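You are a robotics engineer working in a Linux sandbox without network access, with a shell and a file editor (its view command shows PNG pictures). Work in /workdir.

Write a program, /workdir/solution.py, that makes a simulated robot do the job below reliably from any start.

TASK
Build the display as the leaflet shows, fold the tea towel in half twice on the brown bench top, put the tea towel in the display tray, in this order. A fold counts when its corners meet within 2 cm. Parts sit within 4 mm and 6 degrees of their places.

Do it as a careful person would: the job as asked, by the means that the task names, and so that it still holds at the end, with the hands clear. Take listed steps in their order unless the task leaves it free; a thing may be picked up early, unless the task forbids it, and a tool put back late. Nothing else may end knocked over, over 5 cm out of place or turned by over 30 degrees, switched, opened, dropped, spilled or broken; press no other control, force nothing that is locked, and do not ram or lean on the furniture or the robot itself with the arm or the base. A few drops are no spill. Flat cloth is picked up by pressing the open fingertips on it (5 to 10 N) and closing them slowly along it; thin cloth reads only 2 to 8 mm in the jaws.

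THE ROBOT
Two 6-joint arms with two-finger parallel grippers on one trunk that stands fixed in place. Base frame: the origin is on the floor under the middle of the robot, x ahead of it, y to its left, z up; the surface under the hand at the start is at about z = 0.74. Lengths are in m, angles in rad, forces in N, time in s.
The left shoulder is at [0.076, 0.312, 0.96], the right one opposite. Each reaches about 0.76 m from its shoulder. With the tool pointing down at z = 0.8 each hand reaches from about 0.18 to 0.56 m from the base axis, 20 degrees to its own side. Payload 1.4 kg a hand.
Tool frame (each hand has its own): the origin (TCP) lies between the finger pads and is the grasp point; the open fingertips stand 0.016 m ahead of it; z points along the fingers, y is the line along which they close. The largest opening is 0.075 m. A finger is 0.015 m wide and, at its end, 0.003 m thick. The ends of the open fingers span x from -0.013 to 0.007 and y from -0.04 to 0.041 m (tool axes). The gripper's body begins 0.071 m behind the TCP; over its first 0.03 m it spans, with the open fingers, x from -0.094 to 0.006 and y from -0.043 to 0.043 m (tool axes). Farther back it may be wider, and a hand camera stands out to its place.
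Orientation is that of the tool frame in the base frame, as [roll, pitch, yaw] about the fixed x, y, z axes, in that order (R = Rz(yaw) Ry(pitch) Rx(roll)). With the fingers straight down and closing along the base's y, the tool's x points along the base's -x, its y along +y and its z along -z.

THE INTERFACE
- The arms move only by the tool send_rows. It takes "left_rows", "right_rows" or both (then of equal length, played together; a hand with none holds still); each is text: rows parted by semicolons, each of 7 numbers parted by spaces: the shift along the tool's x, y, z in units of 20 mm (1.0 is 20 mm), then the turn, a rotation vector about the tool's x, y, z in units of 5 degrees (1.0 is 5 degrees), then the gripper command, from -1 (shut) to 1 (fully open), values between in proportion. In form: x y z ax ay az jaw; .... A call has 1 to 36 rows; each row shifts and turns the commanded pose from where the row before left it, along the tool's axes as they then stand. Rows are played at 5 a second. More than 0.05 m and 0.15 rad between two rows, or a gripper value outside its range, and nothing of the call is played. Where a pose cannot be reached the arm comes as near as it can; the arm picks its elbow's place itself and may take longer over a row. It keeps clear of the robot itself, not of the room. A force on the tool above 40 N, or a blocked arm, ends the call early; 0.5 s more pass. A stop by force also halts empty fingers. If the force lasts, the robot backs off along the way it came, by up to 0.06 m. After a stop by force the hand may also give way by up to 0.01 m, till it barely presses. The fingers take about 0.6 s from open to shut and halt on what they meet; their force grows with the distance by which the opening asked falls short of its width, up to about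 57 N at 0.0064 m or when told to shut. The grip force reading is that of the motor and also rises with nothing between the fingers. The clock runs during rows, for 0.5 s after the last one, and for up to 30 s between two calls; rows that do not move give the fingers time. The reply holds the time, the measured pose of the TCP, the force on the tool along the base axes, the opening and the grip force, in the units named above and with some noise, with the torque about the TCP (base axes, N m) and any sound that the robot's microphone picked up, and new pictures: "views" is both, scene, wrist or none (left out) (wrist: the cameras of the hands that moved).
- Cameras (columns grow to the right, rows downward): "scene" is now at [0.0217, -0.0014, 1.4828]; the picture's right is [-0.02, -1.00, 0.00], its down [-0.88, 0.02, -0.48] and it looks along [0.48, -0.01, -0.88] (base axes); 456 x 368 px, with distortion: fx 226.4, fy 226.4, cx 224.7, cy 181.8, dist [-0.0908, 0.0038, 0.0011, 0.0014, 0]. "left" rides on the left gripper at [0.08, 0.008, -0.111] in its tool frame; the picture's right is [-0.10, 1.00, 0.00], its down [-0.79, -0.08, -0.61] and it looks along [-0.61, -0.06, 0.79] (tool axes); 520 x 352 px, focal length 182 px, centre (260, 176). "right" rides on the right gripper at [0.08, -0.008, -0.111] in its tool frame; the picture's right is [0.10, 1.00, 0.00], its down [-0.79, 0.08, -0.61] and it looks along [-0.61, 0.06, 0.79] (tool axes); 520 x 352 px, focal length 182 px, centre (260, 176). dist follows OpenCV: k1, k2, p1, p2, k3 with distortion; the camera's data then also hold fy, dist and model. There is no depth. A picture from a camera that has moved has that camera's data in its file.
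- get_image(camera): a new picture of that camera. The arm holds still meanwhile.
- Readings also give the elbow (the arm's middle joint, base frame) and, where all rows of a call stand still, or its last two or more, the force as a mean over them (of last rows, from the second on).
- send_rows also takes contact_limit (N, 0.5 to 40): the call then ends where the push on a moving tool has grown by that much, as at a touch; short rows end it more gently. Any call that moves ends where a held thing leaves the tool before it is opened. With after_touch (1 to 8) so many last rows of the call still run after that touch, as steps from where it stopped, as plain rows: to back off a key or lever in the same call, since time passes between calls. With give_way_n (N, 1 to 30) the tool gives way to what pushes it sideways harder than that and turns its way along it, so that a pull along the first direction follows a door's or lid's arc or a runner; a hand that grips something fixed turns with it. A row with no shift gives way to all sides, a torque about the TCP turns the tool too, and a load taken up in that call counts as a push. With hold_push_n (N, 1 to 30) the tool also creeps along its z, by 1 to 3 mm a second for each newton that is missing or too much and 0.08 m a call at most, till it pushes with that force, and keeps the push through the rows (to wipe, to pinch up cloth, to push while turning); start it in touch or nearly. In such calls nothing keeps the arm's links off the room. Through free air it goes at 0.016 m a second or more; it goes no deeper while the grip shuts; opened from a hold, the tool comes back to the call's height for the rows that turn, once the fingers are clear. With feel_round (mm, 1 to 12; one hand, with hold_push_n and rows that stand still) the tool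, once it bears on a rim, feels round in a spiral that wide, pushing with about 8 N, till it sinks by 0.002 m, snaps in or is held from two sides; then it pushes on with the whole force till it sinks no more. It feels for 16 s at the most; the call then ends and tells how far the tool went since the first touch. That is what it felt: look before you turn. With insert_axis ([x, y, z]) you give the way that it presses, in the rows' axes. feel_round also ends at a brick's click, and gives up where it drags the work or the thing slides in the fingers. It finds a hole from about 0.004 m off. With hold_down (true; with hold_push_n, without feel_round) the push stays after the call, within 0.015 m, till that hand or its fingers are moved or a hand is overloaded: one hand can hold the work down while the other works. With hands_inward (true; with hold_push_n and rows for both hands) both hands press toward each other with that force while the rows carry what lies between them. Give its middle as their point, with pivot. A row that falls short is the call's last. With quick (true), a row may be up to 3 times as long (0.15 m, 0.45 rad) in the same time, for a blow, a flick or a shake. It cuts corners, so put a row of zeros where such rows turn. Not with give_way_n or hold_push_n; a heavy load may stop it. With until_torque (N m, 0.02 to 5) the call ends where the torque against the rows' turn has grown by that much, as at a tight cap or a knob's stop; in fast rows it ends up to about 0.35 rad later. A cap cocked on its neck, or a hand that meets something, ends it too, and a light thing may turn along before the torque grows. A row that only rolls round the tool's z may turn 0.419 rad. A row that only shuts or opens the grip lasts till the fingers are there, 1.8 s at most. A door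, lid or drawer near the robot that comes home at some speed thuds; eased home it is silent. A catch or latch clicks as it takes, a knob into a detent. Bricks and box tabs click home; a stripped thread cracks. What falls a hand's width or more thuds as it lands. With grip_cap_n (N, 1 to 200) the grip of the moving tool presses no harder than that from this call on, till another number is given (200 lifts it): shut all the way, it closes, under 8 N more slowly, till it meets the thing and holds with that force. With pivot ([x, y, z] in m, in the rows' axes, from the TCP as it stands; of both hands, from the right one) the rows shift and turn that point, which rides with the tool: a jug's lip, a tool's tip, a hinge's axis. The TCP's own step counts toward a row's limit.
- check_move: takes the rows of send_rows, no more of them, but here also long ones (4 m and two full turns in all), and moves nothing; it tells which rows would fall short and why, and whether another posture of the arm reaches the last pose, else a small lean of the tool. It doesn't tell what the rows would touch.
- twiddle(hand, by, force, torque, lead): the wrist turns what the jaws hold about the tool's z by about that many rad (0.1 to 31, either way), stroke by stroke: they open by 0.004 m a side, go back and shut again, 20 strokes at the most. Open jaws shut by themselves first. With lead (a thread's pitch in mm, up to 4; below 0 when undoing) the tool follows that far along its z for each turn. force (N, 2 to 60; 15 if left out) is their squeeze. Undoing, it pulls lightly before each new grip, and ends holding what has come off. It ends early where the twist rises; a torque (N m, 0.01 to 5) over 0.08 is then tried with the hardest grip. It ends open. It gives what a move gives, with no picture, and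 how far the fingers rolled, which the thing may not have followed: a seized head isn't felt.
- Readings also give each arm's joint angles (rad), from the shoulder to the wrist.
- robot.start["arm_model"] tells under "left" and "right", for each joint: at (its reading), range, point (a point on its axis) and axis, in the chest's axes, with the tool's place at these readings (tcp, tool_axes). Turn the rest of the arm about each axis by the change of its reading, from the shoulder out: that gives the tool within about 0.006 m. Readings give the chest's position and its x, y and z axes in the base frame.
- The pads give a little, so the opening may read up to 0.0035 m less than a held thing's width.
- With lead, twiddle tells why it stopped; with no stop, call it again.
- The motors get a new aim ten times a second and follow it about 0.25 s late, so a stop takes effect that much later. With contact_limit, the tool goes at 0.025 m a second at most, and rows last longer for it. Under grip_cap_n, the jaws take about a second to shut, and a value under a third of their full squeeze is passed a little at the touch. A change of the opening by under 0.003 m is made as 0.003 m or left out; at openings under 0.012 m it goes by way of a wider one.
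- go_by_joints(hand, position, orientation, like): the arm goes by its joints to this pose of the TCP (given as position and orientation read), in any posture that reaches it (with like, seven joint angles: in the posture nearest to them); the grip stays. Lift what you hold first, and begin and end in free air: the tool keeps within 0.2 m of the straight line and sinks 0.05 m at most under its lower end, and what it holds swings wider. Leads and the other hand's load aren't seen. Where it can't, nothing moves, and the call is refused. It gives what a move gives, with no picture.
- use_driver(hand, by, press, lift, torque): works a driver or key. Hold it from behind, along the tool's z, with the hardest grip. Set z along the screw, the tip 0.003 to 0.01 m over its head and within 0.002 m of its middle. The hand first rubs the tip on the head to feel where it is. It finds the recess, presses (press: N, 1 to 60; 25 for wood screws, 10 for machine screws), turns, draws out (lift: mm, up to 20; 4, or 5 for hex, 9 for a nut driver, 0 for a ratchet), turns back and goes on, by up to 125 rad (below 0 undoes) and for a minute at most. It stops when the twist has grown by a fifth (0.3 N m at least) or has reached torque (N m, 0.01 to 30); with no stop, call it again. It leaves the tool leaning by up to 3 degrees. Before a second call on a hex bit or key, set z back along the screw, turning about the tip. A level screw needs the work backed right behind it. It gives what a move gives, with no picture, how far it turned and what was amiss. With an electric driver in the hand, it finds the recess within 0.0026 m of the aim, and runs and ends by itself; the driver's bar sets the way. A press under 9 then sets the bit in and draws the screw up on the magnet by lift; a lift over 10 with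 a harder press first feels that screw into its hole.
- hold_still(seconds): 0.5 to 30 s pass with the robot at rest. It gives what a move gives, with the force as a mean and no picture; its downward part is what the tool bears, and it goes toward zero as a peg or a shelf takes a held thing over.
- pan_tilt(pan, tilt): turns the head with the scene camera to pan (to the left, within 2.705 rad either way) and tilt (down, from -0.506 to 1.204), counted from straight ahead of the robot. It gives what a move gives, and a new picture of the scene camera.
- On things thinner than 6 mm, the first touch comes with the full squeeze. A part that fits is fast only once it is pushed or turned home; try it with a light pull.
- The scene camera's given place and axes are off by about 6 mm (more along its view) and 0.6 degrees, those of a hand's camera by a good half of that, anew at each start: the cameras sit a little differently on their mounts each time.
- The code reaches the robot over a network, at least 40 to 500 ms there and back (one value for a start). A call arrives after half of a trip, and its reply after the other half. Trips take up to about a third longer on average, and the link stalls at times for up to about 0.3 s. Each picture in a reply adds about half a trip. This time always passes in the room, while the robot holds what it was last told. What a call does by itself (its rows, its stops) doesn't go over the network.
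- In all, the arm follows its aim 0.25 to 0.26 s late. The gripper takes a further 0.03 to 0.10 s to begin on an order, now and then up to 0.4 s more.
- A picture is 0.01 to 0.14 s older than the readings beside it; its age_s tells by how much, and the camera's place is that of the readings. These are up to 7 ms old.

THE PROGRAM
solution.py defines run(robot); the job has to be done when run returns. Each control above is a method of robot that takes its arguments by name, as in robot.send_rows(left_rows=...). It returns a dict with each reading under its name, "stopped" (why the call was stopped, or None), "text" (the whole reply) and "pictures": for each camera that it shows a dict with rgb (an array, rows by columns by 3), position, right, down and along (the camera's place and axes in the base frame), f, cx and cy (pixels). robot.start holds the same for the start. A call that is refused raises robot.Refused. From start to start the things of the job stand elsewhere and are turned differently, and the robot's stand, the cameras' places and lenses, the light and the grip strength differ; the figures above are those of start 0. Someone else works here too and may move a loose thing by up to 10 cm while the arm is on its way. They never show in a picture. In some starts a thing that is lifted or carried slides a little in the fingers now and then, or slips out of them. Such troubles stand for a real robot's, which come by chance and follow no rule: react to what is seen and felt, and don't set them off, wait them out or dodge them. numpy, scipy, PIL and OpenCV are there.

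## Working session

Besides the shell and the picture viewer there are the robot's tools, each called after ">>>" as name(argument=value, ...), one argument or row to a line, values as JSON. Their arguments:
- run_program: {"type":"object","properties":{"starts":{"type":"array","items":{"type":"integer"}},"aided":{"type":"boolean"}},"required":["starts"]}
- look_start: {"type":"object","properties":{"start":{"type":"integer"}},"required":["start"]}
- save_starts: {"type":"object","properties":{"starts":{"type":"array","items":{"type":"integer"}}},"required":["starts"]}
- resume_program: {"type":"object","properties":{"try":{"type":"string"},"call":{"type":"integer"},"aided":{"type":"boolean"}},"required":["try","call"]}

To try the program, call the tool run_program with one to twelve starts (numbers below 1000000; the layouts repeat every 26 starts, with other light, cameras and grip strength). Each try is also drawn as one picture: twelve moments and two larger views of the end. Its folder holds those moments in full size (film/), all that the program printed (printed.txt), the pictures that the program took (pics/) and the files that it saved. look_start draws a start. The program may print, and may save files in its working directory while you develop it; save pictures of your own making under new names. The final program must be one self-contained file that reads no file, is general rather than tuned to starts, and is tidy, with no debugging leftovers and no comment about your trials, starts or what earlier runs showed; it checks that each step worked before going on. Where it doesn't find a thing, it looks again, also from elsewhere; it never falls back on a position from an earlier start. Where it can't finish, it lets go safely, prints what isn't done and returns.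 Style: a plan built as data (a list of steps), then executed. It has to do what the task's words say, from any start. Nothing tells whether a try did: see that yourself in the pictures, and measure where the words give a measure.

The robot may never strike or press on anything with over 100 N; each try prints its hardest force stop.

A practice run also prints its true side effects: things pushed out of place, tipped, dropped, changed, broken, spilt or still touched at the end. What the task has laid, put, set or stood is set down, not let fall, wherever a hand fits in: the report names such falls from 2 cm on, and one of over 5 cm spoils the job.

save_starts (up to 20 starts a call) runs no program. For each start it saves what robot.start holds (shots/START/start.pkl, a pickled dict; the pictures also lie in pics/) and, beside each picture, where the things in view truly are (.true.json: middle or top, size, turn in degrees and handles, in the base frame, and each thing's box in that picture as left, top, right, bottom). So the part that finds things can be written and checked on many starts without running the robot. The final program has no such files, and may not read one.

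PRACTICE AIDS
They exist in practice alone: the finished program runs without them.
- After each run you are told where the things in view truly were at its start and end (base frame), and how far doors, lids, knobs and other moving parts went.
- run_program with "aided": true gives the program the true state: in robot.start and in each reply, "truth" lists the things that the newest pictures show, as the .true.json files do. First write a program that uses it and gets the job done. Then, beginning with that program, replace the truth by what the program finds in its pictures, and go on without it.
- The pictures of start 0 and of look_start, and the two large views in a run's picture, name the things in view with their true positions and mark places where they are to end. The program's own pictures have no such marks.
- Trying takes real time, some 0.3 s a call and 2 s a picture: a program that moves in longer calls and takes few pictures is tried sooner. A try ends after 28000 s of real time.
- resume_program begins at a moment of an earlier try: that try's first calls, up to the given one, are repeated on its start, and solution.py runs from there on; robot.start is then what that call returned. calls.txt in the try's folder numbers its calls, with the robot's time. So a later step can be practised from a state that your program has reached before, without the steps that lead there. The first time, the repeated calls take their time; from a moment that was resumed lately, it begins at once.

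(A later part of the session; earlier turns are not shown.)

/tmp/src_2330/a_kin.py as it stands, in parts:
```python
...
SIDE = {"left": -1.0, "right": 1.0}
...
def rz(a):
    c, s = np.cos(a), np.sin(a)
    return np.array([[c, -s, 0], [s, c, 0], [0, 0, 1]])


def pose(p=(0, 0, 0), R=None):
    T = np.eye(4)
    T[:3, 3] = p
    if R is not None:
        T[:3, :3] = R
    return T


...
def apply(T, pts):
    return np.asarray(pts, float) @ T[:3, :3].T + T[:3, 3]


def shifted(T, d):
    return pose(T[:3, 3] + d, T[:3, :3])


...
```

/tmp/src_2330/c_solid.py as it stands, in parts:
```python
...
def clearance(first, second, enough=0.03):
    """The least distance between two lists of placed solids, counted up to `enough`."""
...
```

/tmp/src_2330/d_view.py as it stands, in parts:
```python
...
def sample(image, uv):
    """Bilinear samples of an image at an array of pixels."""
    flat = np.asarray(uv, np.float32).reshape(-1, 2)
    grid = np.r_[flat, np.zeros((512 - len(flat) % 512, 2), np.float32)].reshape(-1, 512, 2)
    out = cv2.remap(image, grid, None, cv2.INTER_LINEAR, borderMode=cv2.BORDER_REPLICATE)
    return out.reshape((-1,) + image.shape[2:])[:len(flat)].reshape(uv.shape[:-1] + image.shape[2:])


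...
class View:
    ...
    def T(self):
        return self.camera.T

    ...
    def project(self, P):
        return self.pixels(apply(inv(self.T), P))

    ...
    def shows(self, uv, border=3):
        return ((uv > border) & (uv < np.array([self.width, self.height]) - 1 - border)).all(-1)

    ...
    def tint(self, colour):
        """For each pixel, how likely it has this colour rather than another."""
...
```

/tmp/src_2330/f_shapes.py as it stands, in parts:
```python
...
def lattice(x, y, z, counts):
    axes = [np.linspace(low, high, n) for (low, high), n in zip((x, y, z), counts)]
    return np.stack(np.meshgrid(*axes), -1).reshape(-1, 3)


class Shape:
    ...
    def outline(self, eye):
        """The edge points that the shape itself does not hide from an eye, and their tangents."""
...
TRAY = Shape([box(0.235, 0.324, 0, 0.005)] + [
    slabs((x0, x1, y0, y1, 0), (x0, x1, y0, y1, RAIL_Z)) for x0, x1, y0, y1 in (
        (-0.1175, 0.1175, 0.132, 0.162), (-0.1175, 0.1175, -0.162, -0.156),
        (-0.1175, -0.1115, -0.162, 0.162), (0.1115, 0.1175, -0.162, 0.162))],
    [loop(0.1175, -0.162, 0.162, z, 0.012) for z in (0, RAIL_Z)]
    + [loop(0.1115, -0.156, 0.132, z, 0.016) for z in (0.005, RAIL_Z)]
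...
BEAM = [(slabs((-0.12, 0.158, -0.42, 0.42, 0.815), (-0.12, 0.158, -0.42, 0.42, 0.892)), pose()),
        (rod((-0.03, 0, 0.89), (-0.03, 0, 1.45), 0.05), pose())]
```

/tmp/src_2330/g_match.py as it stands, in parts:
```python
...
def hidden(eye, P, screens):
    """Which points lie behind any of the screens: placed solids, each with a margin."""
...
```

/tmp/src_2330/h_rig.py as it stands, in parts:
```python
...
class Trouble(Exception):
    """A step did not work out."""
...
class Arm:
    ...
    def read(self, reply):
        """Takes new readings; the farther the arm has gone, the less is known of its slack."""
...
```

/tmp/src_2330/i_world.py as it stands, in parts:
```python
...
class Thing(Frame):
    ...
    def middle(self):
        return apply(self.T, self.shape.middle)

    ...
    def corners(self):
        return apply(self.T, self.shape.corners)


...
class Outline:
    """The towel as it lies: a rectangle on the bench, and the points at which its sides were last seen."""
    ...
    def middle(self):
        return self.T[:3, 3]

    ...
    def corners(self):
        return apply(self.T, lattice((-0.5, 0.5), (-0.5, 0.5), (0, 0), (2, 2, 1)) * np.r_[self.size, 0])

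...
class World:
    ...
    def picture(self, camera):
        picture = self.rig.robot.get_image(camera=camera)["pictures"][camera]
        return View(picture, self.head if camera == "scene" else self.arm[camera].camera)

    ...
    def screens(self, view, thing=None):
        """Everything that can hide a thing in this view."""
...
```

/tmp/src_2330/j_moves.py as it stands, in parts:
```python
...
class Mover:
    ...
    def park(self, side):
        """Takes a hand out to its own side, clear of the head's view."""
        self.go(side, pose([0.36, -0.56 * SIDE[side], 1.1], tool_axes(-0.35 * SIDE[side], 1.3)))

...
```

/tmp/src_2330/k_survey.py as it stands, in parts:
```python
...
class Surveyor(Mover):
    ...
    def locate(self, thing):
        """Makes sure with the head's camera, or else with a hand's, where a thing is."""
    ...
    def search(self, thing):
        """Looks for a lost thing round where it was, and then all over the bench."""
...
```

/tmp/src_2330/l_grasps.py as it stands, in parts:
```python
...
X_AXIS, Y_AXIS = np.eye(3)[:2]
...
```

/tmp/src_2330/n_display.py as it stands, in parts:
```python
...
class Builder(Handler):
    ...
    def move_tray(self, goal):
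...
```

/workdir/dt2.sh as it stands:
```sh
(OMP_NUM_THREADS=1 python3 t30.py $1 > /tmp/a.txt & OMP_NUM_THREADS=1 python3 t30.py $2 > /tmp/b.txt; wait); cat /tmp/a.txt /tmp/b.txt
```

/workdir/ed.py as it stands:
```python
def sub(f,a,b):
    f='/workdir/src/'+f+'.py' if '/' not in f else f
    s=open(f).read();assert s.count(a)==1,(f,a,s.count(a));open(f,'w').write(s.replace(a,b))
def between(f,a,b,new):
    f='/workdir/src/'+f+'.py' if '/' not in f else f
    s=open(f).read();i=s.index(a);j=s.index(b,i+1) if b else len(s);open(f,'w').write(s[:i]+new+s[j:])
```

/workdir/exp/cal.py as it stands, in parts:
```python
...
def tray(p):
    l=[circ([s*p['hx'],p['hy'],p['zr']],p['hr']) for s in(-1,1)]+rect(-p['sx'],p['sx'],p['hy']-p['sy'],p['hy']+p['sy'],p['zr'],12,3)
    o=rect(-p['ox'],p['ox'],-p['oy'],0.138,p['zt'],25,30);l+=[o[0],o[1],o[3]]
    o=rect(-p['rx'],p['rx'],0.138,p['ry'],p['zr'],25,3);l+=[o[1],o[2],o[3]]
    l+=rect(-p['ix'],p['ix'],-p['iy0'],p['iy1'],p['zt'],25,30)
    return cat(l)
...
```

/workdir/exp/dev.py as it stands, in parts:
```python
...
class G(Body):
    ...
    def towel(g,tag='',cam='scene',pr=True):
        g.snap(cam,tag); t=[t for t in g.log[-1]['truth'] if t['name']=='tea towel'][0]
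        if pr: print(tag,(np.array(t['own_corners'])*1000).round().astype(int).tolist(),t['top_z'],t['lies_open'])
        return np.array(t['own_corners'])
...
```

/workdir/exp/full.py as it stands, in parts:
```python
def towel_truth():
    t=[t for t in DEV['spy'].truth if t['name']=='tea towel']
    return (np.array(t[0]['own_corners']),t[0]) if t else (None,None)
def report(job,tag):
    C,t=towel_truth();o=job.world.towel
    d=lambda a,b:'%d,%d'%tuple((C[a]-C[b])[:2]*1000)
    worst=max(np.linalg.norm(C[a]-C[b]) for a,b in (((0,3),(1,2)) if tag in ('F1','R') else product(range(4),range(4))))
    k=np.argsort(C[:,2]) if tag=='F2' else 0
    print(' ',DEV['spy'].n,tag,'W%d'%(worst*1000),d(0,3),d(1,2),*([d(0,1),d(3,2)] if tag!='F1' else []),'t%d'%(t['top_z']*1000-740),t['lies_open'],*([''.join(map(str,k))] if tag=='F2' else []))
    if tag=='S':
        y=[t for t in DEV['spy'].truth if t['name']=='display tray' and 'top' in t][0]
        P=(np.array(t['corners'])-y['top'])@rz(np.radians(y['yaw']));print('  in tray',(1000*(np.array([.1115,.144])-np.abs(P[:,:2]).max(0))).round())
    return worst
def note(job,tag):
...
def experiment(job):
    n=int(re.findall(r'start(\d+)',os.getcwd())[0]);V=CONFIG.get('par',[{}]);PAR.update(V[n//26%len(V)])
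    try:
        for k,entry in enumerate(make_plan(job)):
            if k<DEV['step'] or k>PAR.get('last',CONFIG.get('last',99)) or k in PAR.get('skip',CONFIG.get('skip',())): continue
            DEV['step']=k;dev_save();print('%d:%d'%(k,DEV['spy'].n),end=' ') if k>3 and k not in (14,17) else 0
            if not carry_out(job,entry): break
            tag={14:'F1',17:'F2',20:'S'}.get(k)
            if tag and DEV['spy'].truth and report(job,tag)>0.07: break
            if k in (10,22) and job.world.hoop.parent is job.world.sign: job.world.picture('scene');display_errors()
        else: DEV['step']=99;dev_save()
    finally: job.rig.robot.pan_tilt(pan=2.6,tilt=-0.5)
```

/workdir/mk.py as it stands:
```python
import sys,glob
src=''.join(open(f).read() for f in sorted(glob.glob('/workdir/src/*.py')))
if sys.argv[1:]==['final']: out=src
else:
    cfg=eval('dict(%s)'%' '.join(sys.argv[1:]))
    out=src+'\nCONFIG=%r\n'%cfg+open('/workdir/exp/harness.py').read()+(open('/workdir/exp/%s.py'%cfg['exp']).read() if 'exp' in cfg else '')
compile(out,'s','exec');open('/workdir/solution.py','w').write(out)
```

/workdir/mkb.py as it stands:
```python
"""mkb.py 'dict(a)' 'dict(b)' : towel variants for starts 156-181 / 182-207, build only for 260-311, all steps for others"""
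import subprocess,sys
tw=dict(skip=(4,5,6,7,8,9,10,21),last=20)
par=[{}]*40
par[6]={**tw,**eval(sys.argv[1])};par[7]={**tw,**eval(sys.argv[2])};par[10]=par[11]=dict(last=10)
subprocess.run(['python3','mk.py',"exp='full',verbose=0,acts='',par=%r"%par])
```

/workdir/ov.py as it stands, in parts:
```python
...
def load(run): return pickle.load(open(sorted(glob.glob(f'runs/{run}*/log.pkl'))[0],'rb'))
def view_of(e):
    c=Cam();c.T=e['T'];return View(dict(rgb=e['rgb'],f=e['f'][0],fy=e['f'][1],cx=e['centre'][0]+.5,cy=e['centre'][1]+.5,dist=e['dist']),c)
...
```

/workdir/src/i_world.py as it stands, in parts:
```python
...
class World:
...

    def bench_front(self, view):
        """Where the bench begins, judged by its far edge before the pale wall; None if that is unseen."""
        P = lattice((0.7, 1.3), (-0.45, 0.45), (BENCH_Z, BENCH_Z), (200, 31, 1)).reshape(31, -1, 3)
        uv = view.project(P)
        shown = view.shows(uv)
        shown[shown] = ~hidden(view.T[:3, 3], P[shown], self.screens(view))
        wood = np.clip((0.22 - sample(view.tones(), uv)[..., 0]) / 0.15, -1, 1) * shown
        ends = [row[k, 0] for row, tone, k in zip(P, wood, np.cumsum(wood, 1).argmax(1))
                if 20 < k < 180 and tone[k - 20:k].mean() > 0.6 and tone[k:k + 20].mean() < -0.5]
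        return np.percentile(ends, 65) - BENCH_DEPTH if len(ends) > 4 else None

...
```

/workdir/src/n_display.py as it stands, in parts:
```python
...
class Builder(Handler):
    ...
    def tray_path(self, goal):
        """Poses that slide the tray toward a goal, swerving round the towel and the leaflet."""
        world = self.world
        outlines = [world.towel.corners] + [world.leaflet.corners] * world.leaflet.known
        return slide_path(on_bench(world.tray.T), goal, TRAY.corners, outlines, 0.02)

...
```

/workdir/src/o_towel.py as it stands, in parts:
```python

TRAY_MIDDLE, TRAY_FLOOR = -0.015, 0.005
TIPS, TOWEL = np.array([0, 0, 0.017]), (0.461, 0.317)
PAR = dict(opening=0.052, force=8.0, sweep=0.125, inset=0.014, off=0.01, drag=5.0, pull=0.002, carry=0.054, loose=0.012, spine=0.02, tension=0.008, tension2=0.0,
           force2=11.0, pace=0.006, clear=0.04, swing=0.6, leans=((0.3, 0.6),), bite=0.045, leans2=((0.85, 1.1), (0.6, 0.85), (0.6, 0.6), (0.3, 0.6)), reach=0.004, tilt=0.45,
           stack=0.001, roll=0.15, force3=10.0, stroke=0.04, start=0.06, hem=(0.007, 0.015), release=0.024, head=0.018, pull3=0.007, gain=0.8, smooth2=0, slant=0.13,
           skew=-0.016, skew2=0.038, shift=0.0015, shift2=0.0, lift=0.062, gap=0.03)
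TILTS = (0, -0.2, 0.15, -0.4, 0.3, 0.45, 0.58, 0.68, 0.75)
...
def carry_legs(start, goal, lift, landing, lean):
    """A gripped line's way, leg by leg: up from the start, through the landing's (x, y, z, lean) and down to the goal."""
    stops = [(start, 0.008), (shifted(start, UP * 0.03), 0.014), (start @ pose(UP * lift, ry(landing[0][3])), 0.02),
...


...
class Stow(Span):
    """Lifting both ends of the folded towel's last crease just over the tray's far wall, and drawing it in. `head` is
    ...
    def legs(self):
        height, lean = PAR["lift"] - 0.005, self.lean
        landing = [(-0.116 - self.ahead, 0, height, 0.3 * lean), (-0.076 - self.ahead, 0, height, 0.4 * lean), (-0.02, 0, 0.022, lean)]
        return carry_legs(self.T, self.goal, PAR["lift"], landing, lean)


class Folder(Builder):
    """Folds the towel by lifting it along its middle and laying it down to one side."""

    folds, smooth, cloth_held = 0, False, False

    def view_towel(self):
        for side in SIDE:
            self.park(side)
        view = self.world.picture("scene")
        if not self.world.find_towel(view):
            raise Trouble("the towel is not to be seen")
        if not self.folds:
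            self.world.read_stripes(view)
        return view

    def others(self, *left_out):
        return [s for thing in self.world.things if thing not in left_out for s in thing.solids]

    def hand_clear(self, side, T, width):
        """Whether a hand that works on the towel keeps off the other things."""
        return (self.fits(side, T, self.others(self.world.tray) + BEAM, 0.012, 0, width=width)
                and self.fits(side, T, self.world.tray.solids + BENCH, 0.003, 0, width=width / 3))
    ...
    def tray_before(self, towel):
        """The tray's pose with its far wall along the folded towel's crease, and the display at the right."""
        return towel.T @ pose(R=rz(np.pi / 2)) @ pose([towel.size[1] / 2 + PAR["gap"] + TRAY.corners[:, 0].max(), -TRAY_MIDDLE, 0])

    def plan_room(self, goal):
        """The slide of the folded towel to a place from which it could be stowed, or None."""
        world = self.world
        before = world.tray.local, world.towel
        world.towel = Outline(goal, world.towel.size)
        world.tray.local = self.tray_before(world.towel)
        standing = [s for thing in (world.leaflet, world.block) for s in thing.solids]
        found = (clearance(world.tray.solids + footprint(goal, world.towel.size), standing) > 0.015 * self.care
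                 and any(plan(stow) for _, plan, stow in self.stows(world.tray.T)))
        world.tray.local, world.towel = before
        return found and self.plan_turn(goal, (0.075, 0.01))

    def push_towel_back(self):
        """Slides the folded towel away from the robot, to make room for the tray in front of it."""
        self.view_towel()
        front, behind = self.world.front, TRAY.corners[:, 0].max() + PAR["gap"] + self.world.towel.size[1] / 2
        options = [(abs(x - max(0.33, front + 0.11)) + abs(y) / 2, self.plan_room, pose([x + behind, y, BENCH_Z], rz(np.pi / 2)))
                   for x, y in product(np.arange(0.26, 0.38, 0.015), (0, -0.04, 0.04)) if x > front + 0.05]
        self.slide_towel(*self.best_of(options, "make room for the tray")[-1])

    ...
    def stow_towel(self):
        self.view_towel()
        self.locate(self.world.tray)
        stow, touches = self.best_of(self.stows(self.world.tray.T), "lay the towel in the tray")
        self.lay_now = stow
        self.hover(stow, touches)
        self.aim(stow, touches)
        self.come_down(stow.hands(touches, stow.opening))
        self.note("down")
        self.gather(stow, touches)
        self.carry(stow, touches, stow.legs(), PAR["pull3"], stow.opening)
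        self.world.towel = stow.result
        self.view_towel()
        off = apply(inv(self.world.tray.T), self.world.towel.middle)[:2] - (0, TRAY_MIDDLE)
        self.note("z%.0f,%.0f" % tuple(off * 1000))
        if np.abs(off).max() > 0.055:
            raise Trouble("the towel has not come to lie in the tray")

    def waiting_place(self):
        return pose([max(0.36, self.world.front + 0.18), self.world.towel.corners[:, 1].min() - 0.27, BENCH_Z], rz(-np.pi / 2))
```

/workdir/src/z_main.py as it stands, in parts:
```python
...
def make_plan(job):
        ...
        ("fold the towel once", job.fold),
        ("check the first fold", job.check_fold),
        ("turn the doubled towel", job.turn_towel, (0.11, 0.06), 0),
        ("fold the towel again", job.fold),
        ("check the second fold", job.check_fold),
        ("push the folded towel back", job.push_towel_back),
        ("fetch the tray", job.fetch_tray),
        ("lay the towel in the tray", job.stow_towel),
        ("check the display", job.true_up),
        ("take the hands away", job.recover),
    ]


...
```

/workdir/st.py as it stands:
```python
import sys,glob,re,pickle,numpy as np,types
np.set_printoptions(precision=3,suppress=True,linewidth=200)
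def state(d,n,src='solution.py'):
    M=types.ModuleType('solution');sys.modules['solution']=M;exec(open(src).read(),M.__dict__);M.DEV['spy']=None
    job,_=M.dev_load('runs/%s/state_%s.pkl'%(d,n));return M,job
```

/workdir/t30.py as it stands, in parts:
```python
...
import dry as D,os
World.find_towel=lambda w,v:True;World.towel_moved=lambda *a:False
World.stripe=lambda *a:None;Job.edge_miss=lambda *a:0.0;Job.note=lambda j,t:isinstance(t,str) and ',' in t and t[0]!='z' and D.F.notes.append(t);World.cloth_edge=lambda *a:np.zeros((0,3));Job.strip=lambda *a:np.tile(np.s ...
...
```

View /workdir/v/a.png

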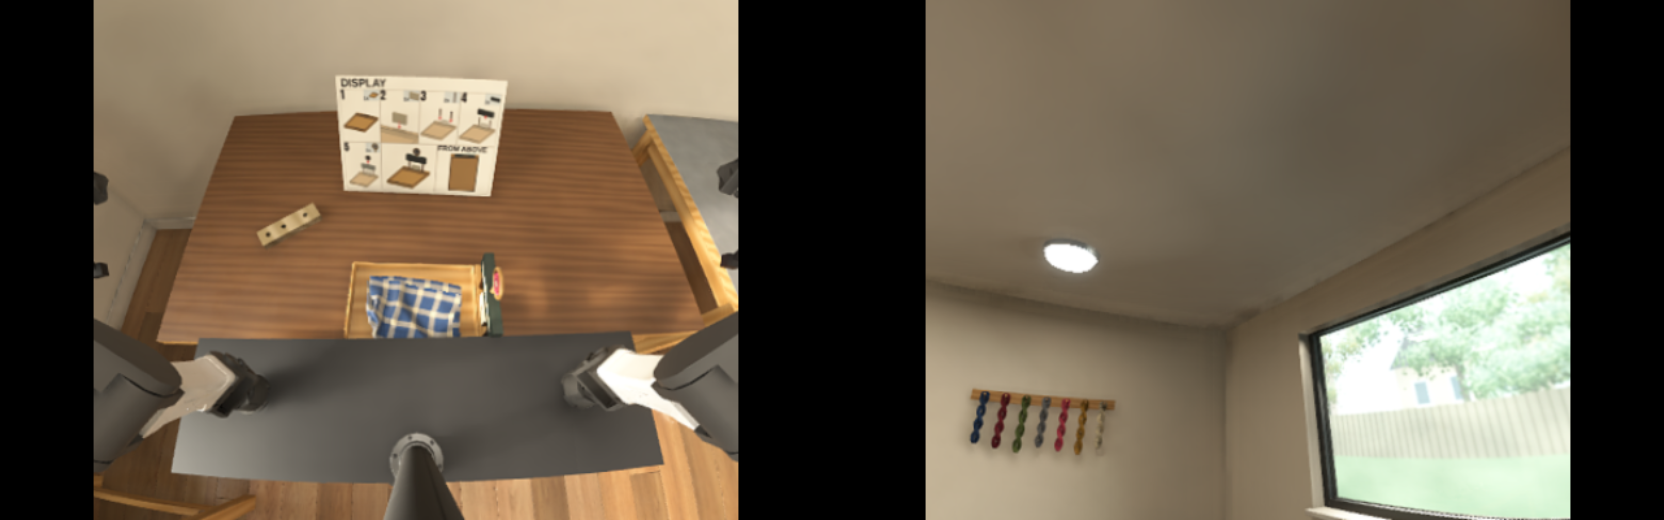

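```bash
cd /workdir && python3 - <<'E'
from ed import *
sub('o_towel','bite=0.045,','bite=0.038, arc=((0, 0.135, 0.0), (0.06, 0.115, 0.1), (0.11, 0.07, 0.5)),')
sub('o_towel','carry=0.054,','carry=0.048,')
sub('o_towel','lift=0.062,','lift=0.165,')
sub('o_towel','shift=0.0015,','shift=0.0007,')
sub('o_towel','TRAY_MIDDLE, TRAY_FLOOR = -0.015, 0.005','TRAY_MIDDLE, TRAY_FLOOR, NEAREST_TRAY = -0.015, 0.005, 0.268')
between('o_towel','        height, lean = PAR["lift"]','\n\nclass Folder','''        landing = [(x - 0.116 - self.ahead, 0, z, share * self.lean) for x, z, share in PAR["arc"]] + [(-0.02, 0, 0.022, self.lean)]
        return carry_legs(self.T, self.goal, PAR["lift"], landing, self.lean)
''')
between('o_towel','''        return towel.T @ pose(R=rz(np.pi / 2)) @ pose([towel.size[1] / 2 + PAR["gap"]''','\n    def plan_room','''        reach = towel.size[1] / 2 + TRAY.corners[:, 0].max()
        gap = np.clip(towel.middle[0] - reach - NEAREST_TRAY, 0.015, PAR["gap"])
        return towel.T @ pose(R=rz(np.pi / 2)) @ pose([reach + gap, -TRAY_MIDDLE, 0])
''')
sub('o_towel','product(np.arange(0.26, 0.38, 0.015), (0, -0.04, 0.04)) if x > front + 0.05]','product(np.arange(0.245, 0.38, 0.012), (0, -0.04, 0.04, 0.08)) if x > front + 0.04]')
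between('o_towel','''        self.world.towel = stow.result
''','\n    def waiting_place','''        for side in SIDE:
            self.park(side)
        view, behind = self.world.picture("scene"), Outline(stow.goal @ pose([-0.215, 0, 0]), (0.05, 0.3))
        self.note("z%.2f,%.2f" % (self.world.blue_share(view, stow.result), self.world.blue_share(view, behind)))
        if self.world.blue_share(view, stow.result) < 0.2 or self.world.blue_share(view, behind) > 0.1:
            raise Trouble("the towel has not come to lie in the tray")
        self.world.towel = stow.result

    def clear_tray(self):
        """Slides the tray off the robot's beam, if the display has come near to that."""
        world = self.world
        self.locate(world.tray)
        if clearance(world.sign.solids, BEAM) < 0.012:
            self.move_tray(shifted(world.tray.T, X_AXIS * 0.05), [])
''')
sub('i_world','''    def bench_front(self''','''    def blue_share(self, view, outline):
        """How much of what the picture shows of an outline has the towel's blue."""
        P = apply(outline.T, lattice((-0.5, 0.5), (-0.5, 0.5), (0, 0), (40, 40, 1)) * np.r_[outline.size, 0])
        uv = view.project(P)
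        shown = view.shows(uv) & ~hidden(view.T[:3, 3], P, self.screens(view, self.tray))
        return (sample(view.tint("blue"), uv)[shown] > 0.6).sum() / max(1, shown.sum())

    def bench_front(self''')
sub('o_towel','self.move_tray(shifted(world.tray.T, X_AXIS * 0.05), [])','self.move_tray(shifted(world.tray.T, X_AXIS * 0.05))')
sub('o_towel','''            raise Trouble("the towel has not come to lie in the tray")
        self.world.towel = stow.result
''','''            raise Trouble("the towel has not come to lie in the tray")
        self.world.towel = None
''')
sub('n_display','''        outlines = [world.towel.corners] + [world.leaflet.corners] * world.leaflet.known
''','''        outlines = [thing.corners for thing in (world.towel, world.leaflet.known and world.leaflet) if thing]
''')
sub('z_main','''        ("check the display"''','''        ("set the tray clear of the robot", job.clear_tray),
        ("check the display"''')
s=open('exp/full.py').read().replace("k in (10,22)","k in (10,23)").replace("C,t=towel_truth();o=job.world.towel","C,t=towel_truth()");open('exp/full.py','w').write(s)
E
grep -n "world.towel\|self.towel" src/[h-n]*.py | grep -v i_world | cut -c1-200
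python3 mkb.py "{}" "{}"; python3 - <<'E'
from st import *
import ov
for n in (312,313,319,320,326,334,337):
    d='062_start%d'%n;k=re.search(r'20:(\d+)',open('runs/%s/printed.txt'%d).read()).group(1)
    M,job=state(d,k);w=job.world;L=ov.load(d);e=[e for e in L if e['cam']=='scene'][-2];e0=[e for e in L if e['cam']=='scene' and e['n']>int(k)][0]
    for a in job.arm.values(): pass
    stow=M.Stow(w.towel,w.tray.T,0);b=M.Outline(stow.goal@M.pose([-0.215,0,0]),(0.05,0.3));w.screens=lambda *a:[(s,T,0.004) for s,T in M.BEAM[:1]]
    print(n,[round(w.blue_share(ov.view_of(x),o),2) for x in (e0,e) for o in (stow.result,b)],round(M.clearance(w.sign.solids,M.BEAM),3))
M,job=state('062_start315',530);job.view_towel=lambda:None;job.slide_towel=lambda s,t,p,r:print(r.middle,job.tray_before(r)[:3,3],job.care);job.push_towel_back()
M,job=state('062_start334',517);job.view_towel=lambda:None;job.slide_towel=lambda s,t,p,r:print(r.middle,job.tray_before(r)[:3,3],job.care);job.push_towel_back()
E
```

```text
src/k_survey.py:42:        if world.towel is None and not world.find_towel(view):
src/k_survey.py:44:        middle = world.towel.middle
src/k_survey.py:55:        return [thing.name for thing in self.world.things[1:] if not thing.known] + ["towel"] * (self.world.towel is None)
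src/n_display.py:80:        outlines = [thing.corners for thing in (world.towel, world.leaflet.known and world.leaflet) if thing]
src/n_display.py:121:        towel = self.world.towel.corners
src/n_display.py:157:        near = self.world.towel.corners[:, 0].min() + 0.02 + 0.3 * np.ptp(part.shape.corners, axis=0).max()
312 [np.float64(0.0), np.float64(0.29), np.float64(0.68), np.float64(0.0)] 0.03
313 [np.float64(0.0), np.float64(0.29), np.float64(0.64), np.float64(0.0)] 0.03
319 [np.float64(0.0), np.float64(0.36), np.float64(0.72), np.float64(0.0)] 0.03
320 [np.float64(0.0), np.float64(0.37), np.float64(0.68), np.float64(0.0)] 0.03
326 [np.float64(0.0), np.float64(0.25), np.float64(0.69), np.float64(0.0)] 0.03
334 [np.float64(0.0), np.float64(0.39), np.float64(0.65), np.float64(0.0)] 0.004
337 [np.float64(0.0), np.float64(0.27), np.float64(0.64), np.float64(0.0)] 0.03
[0.478 0.04  0.74 ] [0.26  0.025 0.74 ] 1.0
[0.491 0.    0.74 ] [ 0.268 -0.015  0.74 ] 1.0
```

```bash
cd /workdir && sed -i 's/^World.find_towel=lambda w,v:True;/World.blue_share=lambda w,v,o:0.6*(o.size[0]>0.1);World.find_towel=lambda w,v:True;/' t30.py && python3 mkb.py "dict(watch=(2,),tags=('down','shut',2,'open'))" "dict(watch=(2,),tags=('down','shut',2,'open'),lift=0.115,arc=((0,0.11,0.1),(0.06,0.1,0.2),(0.11,0.065,0.5)))" && sh dt2.sh "0 3 5 22" "1 6 7 25" | sed 's/^\([0-9]*\).*\(|.*|.*|.*\)$/\1 \2/'
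```

```text
0 | l26 r33[0.58 0.  ] 90 oh-18/-26 j12 | d d | [0.3 0. ] -0 l17 r26 L-0.3 s0 7s
3 | l0 r9[0.5 0. ] 90 oh-14/-23 j11 | d d | [0.21 0.  ] -0 l0 r9 L-0.7 s0 10s
5 | l26 r26[0.58 0.  ] 90 oh-18/-26 j12 | d | [0.3 0. ] -0 l17 r9 L-0.2 s0 7s
22 | l0 r9[ 0.51 -0.  ] 90 oh-14/-24 j11 | d d | [0.23 0.  ] -0 l0 r9 L-0.5 s0 10s
1 | l26 r33[ 0.6 -0. ] 90 oh-12/-23 j11 | d d | [0.32 0.  ] -0 l26 r17 L-0.2 s0 6s
6 | l17 r26[ 0.53 -0.  ] 90 oh-14/-26 j11 | d d | [0.25 0.  ] -0 l17 r9 L-0.5 s0 11s
7 | l26 r26[ 0.57 -0.  ] 90 oh-15/-25 j12 | d d | [0.29 0.  ] -0 l17 r26 L-0.5 s0 8s
25 | l33 r33[ 0.6 -0. ] 90 oh-12/-23 j11 | d d | [0.32 0.  ] -0 l26 r17 L-0.2 s0 6s
```

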